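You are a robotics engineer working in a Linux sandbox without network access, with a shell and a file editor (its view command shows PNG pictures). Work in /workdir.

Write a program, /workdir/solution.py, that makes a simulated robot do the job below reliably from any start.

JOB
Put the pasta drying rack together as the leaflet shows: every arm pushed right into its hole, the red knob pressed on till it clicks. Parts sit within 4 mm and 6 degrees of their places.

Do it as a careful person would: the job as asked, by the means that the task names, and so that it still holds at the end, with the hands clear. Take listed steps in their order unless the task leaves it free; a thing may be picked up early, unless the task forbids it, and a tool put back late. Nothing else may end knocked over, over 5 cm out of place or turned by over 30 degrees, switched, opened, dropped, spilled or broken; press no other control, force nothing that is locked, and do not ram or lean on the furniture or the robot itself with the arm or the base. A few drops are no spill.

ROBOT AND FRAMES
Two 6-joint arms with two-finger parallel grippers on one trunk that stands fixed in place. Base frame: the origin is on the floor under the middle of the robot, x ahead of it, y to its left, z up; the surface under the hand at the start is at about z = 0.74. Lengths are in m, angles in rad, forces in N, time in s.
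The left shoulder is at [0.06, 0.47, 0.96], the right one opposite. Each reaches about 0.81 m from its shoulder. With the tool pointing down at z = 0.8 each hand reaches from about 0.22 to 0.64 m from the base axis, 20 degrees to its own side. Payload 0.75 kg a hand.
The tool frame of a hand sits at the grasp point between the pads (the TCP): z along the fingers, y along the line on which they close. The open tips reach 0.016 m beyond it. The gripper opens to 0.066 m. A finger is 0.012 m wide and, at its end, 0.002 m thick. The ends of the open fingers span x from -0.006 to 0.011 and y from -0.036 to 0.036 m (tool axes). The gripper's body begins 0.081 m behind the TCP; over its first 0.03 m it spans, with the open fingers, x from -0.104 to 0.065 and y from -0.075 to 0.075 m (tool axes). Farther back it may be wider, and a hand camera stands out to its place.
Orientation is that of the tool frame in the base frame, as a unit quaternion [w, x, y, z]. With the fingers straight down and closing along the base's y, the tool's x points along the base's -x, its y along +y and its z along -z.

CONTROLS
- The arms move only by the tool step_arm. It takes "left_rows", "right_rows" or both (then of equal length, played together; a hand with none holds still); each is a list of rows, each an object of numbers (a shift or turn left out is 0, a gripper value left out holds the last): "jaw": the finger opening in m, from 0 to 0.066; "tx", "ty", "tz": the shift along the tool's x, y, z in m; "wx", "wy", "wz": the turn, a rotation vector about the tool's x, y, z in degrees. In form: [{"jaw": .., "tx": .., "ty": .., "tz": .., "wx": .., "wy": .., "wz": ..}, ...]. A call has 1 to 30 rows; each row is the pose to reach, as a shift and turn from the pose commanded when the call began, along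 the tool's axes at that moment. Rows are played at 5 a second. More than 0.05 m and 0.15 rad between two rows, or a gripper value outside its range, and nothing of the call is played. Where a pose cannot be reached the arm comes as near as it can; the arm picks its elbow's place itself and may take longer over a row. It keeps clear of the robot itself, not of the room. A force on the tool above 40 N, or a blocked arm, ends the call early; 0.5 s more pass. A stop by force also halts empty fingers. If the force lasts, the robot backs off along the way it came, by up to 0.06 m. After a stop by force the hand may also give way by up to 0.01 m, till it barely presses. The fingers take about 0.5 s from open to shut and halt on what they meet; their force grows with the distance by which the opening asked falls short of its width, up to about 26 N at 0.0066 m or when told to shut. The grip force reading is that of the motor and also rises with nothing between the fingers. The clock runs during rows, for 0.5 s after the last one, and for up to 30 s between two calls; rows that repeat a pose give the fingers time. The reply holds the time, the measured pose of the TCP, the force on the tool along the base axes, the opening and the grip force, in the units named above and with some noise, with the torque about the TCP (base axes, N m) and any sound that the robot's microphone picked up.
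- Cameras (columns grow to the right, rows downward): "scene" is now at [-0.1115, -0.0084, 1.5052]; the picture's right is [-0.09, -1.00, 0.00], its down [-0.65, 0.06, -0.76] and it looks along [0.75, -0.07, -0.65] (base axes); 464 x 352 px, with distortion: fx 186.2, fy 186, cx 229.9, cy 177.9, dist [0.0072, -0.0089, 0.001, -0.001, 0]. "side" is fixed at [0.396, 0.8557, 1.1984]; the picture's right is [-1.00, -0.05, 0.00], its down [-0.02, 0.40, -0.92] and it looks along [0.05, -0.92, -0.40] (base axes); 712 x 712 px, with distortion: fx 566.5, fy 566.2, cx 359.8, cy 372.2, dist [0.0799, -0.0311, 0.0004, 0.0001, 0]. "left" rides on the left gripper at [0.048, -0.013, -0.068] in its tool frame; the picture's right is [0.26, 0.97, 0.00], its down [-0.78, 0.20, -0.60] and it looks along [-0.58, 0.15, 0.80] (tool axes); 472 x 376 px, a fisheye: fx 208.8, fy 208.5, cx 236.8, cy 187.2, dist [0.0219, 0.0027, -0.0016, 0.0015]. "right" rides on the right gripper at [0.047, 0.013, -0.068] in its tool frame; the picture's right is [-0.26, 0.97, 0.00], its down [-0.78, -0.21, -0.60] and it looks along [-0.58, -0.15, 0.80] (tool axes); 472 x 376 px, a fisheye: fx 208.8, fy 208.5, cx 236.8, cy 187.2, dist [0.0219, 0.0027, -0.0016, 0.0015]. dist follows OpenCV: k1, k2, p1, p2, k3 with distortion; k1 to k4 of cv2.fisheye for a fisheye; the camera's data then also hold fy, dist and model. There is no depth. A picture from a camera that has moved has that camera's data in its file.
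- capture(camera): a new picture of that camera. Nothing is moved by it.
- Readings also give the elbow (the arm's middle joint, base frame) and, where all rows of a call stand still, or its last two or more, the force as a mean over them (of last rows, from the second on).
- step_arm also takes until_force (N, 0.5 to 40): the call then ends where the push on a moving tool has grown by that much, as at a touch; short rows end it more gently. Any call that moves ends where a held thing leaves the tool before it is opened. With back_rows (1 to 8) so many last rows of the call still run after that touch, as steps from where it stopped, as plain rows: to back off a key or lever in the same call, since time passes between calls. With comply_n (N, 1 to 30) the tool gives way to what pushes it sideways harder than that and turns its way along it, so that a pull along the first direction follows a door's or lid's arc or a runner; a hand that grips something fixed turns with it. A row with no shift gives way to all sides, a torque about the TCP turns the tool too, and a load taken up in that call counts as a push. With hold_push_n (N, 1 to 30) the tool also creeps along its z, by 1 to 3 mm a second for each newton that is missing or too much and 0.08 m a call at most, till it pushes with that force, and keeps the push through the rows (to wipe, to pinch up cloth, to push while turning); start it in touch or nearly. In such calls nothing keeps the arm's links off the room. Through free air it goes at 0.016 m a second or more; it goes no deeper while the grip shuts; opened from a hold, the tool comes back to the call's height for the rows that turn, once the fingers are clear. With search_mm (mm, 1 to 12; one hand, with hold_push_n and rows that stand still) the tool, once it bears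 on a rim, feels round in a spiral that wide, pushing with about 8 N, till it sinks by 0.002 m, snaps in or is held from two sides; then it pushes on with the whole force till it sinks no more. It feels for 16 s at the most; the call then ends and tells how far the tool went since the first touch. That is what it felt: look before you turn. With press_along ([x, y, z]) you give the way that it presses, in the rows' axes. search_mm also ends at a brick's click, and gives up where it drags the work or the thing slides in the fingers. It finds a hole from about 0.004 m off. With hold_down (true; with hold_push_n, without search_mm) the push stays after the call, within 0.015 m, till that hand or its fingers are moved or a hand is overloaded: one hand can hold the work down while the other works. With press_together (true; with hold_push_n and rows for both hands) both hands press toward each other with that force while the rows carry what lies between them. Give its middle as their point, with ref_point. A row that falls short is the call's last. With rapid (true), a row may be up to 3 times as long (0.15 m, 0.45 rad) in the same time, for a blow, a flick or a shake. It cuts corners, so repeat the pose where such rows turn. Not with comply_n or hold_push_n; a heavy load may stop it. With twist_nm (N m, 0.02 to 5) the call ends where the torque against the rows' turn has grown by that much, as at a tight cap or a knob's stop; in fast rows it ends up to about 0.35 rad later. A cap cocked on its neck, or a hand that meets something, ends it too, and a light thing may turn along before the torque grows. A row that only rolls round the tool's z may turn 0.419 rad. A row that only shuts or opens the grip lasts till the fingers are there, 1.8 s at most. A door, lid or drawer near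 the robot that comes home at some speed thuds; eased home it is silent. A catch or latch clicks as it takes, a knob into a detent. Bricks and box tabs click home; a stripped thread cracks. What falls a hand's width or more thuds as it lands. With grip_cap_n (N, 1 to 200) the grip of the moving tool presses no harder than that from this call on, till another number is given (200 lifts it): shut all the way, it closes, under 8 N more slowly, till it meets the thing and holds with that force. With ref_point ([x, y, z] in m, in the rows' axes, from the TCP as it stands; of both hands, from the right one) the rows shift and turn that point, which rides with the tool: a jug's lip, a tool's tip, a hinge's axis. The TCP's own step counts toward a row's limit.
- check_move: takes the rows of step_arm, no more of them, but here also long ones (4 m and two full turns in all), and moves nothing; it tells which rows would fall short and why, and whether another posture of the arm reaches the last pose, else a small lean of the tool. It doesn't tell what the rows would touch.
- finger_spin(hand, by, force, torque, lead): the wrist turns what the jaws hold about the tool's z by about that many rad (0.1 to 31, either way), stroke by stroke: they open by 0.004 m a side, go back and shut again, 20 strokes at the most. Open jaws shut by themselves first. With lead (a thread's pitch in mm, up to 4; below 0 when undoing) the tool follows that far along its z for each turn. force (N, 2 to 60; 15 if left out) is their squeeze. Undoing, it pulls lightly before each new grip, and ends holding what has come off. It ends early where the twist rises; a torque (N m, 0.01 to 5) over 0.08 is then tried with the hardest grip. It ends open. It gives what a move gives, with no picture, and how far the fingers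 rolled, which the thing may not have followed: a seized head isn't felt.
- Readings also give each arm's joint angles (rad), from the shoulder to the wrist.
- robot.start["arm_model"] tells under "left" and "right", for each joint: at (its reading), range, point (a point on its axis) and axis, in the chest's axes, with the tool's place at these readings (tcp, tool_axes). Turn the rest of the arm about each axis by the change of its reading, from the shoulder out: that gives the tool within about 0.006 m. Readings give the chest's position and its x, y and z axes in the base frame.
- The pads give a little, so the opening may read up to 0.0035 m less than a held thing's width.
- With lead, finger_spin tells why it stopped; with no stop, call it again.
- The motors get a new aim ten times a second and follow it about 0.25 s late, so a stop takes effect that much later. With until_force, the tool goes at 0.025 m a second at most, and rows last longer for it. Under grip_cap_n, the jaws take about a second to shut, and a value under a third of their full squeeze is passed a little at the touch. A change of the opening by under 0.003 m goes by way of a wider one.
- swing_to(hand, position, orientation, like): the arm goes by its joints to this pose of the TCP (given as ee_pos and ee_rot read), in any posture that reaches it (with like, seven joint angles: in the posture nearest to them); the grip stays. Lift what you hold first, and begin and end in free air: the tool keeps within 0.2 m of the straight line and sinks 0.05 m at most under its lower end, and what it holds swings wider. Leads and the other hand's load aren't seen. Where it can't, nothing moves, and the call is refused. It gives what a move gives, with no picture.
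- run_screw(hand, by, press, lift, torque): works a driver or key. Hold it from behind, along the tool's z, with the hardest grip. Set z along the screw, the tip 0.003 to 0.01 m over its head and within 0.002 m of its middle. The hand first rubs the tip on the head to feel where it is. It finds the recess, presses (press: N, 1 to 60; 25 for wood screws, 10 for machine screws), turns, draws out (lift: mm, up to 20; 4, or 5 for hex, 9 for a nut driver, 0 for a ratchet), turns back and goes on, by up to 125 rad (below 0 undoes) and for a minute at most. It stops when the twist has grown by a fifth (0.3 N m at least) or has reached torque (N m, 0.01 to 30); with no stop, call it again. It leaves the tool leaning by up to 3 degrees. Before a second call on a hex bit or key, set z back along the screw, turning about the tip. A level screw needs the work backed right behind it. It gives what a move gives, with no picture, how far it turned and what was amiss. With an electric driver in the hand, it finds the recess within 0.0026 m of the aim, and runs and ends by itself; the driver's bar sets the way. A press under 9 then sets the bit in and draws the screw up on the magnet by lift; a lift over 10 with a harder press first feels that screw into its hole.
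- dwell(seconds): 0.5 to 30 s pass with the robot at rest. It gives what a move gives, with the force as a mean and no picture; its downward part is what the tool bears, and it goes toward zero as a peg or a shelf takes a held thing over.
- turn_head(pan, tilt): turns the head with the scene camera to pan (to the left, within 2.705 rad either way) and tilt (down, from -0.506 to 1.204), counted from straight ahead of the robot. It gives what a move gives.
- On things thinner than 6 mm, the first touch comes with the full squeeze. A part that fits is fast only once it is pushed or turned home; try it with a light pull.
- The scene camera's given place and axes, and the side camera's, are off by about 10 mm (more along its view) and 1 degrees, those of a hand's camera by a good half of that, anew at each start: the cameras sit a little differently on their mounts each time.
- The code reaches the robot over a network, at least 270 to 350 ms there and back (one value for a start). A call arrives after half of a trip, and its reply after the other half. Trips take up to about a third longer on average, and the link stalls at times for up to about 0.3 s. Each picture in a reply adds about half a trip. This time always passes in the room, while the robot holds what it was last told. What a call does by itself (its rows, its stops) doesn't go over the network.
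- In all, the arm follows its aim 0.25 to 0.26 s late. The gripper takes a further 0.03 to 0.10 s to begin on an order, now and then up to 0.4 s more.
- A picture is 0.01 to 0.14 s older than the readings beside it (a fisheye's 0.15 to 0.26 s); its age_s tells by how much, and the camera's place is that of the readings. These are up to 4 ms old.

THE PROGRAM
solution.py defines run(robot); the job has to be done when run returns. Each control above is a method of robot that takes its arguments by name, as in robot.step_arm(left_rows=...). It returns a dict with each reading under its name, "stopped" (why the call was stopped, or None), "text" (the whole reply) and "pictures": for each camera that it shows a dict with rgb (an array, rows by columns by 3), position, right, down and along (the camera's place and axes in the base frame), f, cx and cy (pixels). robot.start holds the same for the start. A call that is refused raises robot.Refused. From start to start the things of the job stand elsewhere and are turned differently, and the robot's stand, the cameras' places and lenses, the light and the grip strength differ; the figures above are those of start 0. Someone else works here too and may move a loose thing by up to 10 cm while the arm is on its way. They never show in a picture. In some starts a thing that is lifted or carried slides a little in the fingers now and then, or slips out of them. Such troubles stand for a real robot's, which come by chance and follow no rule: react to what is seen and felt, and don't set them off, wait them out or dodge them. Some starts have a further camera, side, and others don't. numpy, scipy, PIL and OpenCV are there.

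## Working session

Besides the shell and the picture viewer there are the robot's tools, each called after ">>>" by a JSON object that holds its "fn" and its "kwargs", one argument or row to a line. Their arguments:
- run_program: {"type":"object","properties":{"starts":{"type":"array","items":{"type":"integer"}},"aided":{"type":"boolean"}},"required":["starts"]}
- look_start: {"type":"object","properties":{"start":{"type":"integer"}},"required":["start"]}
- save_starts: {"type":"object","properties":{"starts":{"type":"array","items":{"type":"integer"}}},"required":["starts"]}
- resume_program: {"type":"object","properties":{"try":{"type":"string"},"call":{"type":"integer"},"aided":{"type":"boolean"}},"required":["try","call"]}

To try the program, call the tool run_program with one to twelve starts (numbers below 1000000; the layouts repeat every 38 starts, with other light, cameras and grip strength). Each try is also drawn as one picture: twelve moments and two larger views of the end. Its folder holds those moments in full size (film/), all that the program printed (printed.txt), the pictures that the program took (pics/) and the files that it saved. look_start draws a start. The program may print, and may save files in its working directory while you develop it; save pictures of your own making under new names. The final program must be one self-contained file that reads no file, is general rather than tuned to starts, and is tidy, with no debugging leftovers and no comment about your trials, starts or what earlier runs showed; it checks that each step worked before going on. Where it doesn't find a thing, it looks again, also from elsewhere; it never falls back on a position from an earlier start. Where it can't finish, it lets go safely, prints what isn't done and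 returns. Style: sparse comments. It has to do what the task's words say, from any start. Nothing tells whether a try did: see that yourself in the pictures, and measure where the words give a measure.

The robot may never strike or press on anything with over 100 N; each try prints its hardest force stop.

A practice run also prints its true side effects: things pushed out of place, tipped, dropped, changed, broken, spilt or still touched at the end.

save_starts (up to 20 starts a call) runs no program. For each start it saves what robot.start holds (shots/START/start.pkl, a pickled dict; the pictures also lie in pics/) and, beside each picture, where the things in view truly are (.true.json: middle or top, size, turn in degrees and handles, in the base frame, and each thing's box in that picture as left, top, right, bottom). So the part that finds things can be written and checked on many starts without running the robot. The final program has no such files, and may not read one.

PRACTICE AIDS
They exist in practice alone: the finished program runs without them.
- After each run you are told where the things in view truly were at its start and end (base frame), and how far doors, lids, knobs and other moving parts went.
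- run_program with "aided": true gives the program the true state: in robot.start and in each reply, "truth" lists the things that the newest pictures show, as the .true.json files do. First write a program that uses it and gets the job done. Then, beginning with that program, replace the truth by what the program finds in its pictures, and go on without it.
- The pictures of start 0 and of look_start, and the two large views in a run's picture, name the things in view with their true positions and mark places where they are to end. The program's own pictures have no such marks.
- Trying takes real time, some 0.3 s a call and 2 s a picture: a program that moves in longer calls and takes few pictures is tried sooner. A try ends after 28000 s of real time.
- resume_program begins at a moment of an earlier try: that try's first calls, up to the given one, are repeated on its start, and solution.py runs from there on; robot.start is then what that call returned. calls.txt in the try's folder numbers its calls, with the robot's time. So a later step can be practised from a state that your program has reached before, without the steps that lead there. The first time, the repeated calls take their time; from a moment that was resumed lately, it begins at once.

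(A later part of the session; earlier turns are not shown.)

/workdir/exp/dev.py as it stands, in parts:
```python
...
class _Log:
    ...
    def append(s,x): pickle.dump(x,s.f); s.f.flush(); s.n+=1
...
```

View /workdir/tmp/a.png

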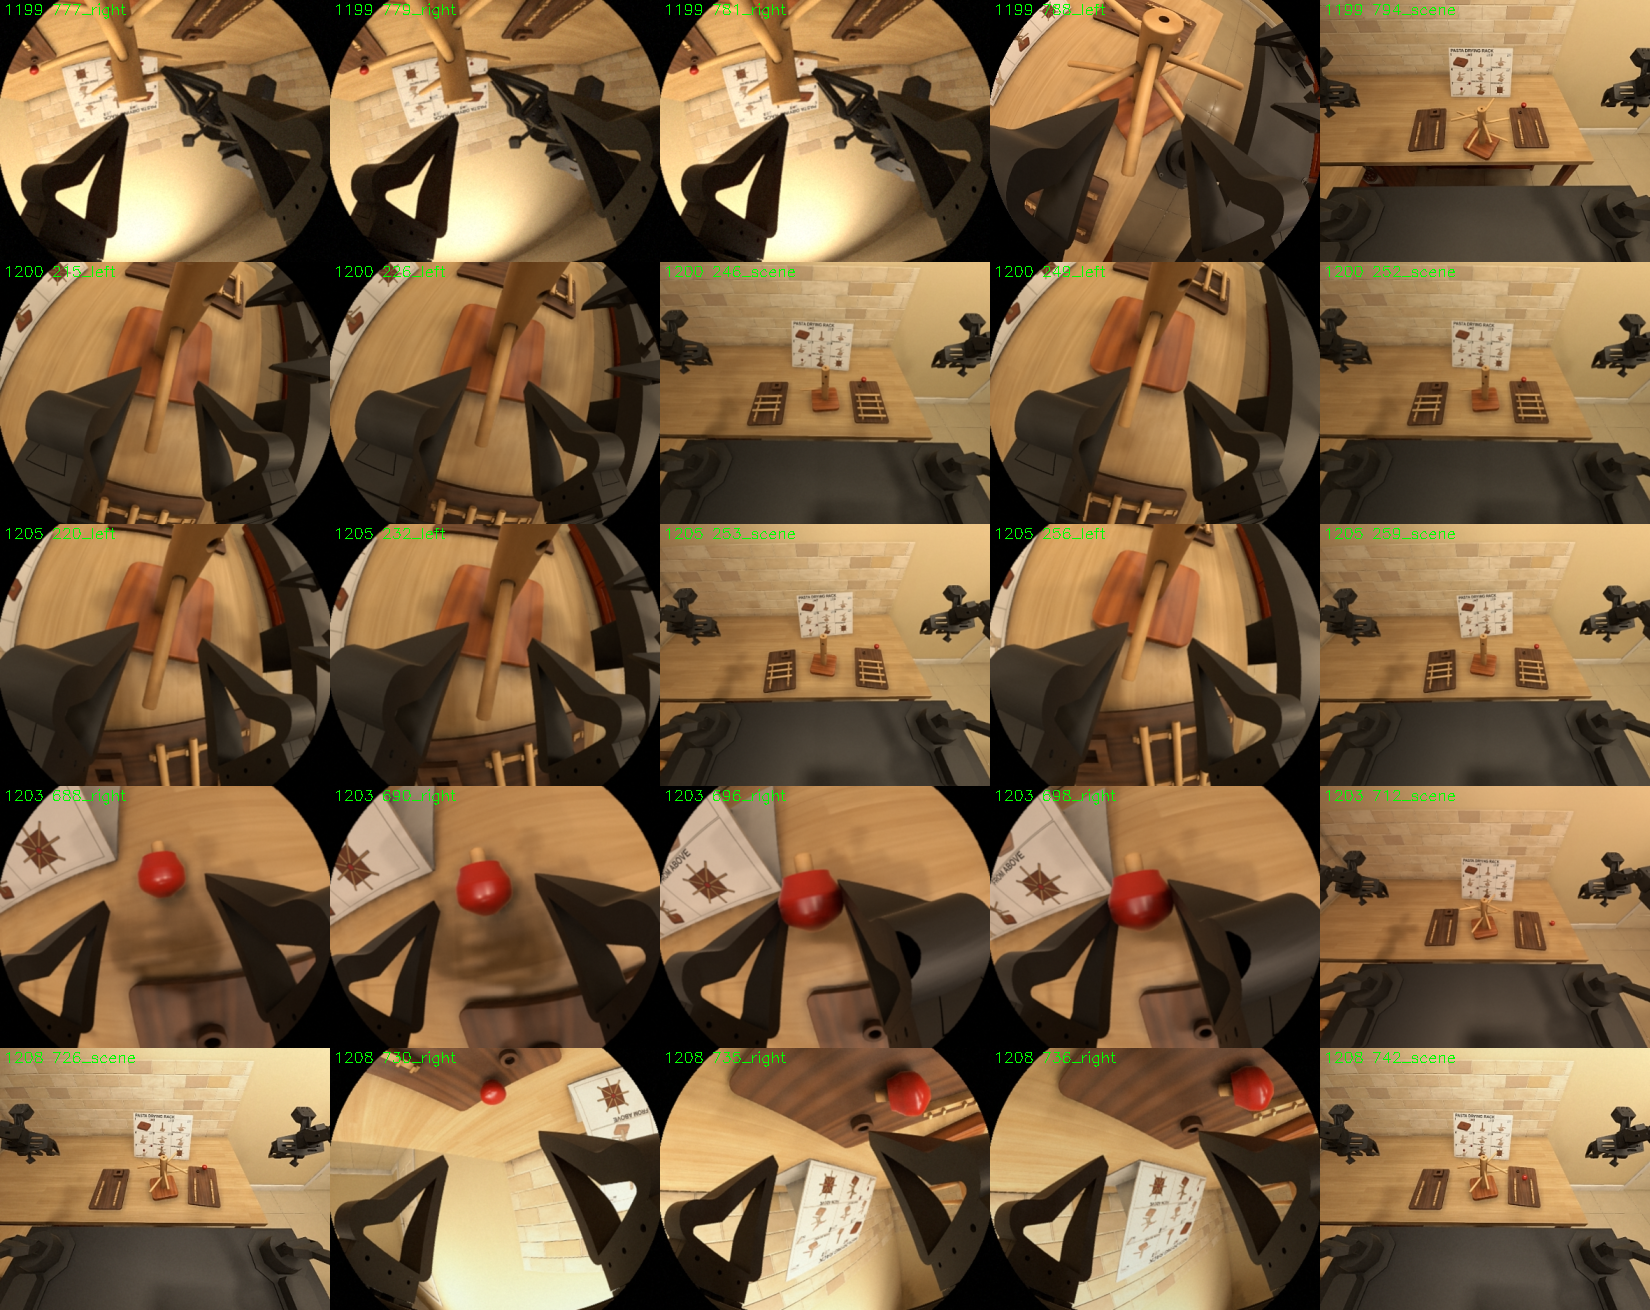

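```bash
cd /workdir && python3 - <<'E'
import glob,cv2,numpy as np,os
ps=sorted(glob.glob('runs/097_start1199/pics/*scene.png'))[5:]
ims=[]
for p in ps:
    im=cv2.resize(cv2.imread(p)[100:250,110:360],None,fx=1.6,fy=1.6,interpolation=cv2.INTER_CUBIC); cv2.putText(im,os.path.basename(p)[:-4],(3,14),0,0.5,(0,255,0),1); ims.append(im)
while len(ims)%4: ims.append(ims[0]*0)
cv2.imwrite('tmp/a.png',np.vstack([np.hstack(ims[k:k+4]) for k in range(0,len(ims),4)]))
E
grep -n "#" solution.py | grep -v "# ----" | cut -c1-150; python3 tools/lint.py; cmp solution.py runs/097_start1208/solution.py && echo "final = tested"
```

```text
96:# A shape maps the eye's place in a thing's frame to its visible edge points.
97:# Each point is a row: place, tangent, and the way to the brighter side (zero if not known).
322:# Frames: foot at the socket's mouth, post at the tenon's end, knob at the middle of its ball (all z up);
323:# a dowel (one of the rack's arms) at its middle with z along it; a board at the middle of its top.
336:HOLDER = frame([0.11, -0.03, 0.02])  # the top of the block for the post, on the left board
480:# A stencil's rows are points of a thing with a weight: above 0 on it, below 0 just beside it.
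485:# Log brightness, red over green and green over blue, all against the table: mean, then spread.
614:# Bodies are sets of balls: x, y, z, radius.
728:# Ways out of a tight place: a shift, and how far back along the tool.
1038:    loose_shape: object  # where it lies ready
1039:    lead_shape: object  # what shows of it from the side while it is held
1040:    sunk_shape: object  # and once it is in its hole
1044:    tip: np.ndarray  # the end that goes in first, with z pointing the way in
1046:    slant: float  # how far askew it may enter
1047:    slip: tuple  # how far it may shift and turn in the fingers, its axis being z and the jaws' line y
1295:MAKESHIFT = 15  # the cost of a grasp that serves only to lay a part down better
1549:        # Gripped steeply, a dowel shows its own hand too little of the post at the low holes.
1761:            # Fingers that reach far steepen on the way back, so that the wrist stays bent.
1808:        pitches = (50, 40, 60) if self.count else (50, 40, 60, 30)  # flat reaches farthest, but needs a bare post
1833:        # Rising as it turns, the tenon takes weight off the foot; else the post would slip between the pads.
unused def run
final = tested
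```

View /workdir/tmp/a.png

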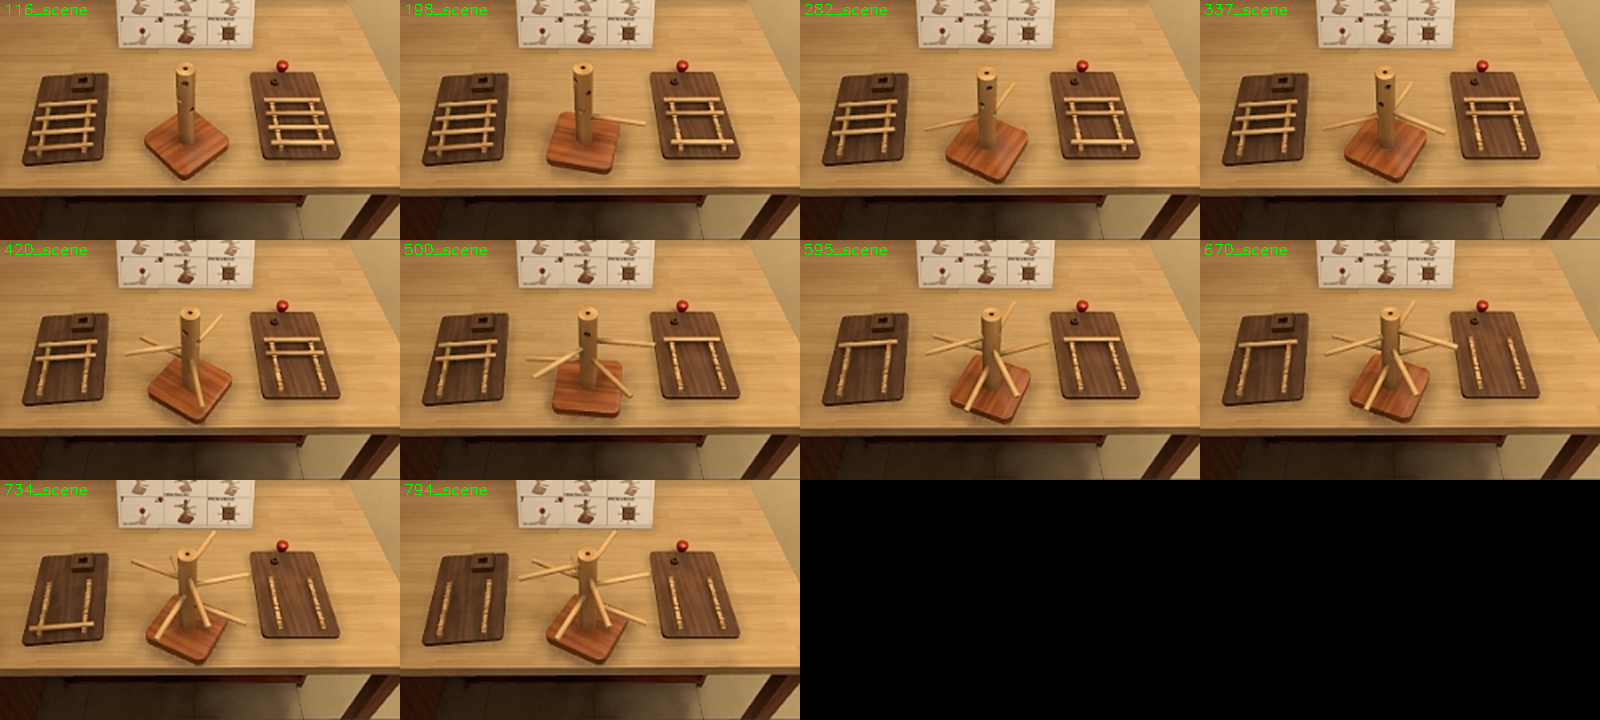

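```bash
cd /workdir && python3 - <<'E'
import glob,cv2,numpy as np,os
ps=[p for p in sorted(glob.glob('runs/097_start1199/pics/*.png')) if 690<=int(os.path.basename(p)[:3])<734]
ims=[]
for p in ps:
    im=cv2.resize(cv2.imread(p),(330,262),interpolation=cv2.INTER_AREA); cv2.putText(im,os.path.basename(p)[:-4],(3,14),0,0.5,(0,255,0),1); ims.append(im)
while len(ims)%4: ims.append(ims[0]*0)
cv2.imwrite('tmp/a.png',np.vstack([np.hstack(ims[k:k+4]) for k in range(0,len(ims),4)]))
E
```

```text
(no output)
```

View /workdir/tmp/a.png

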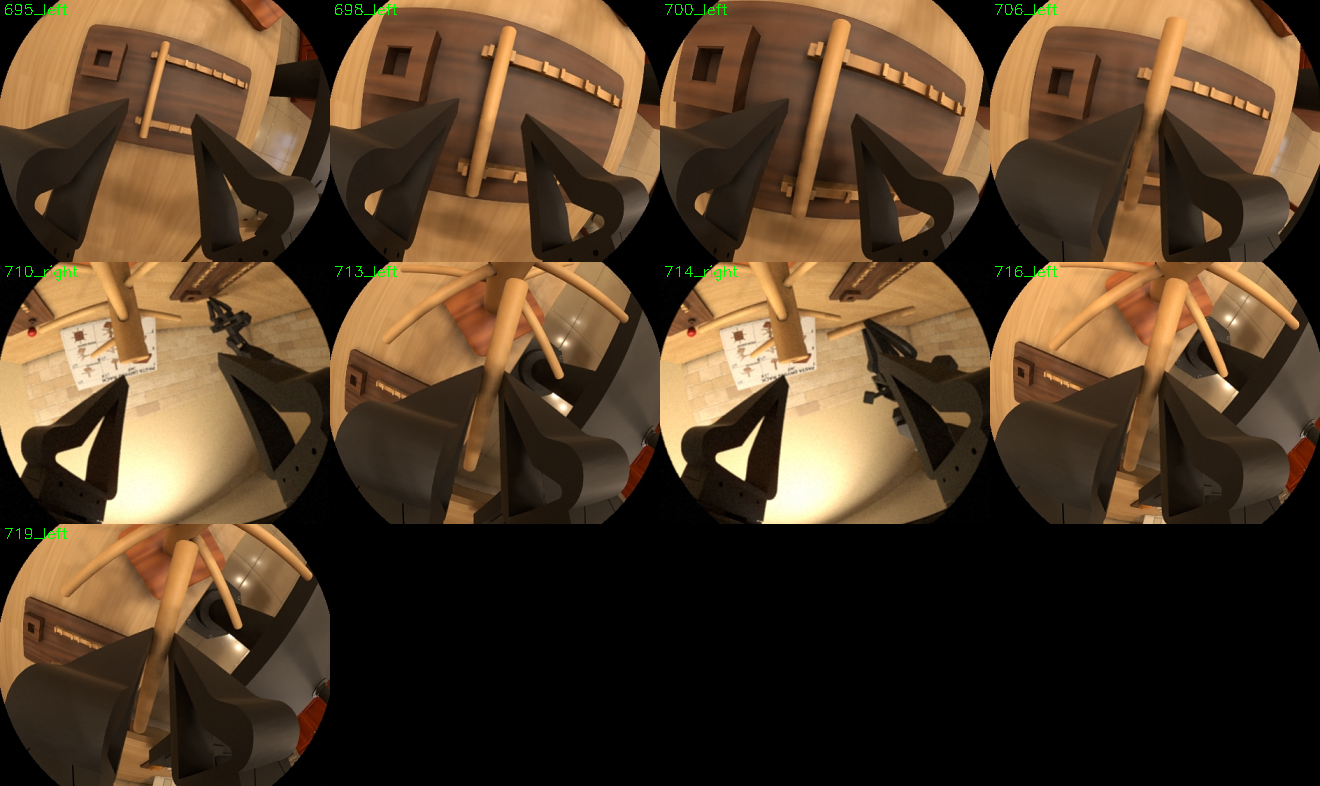

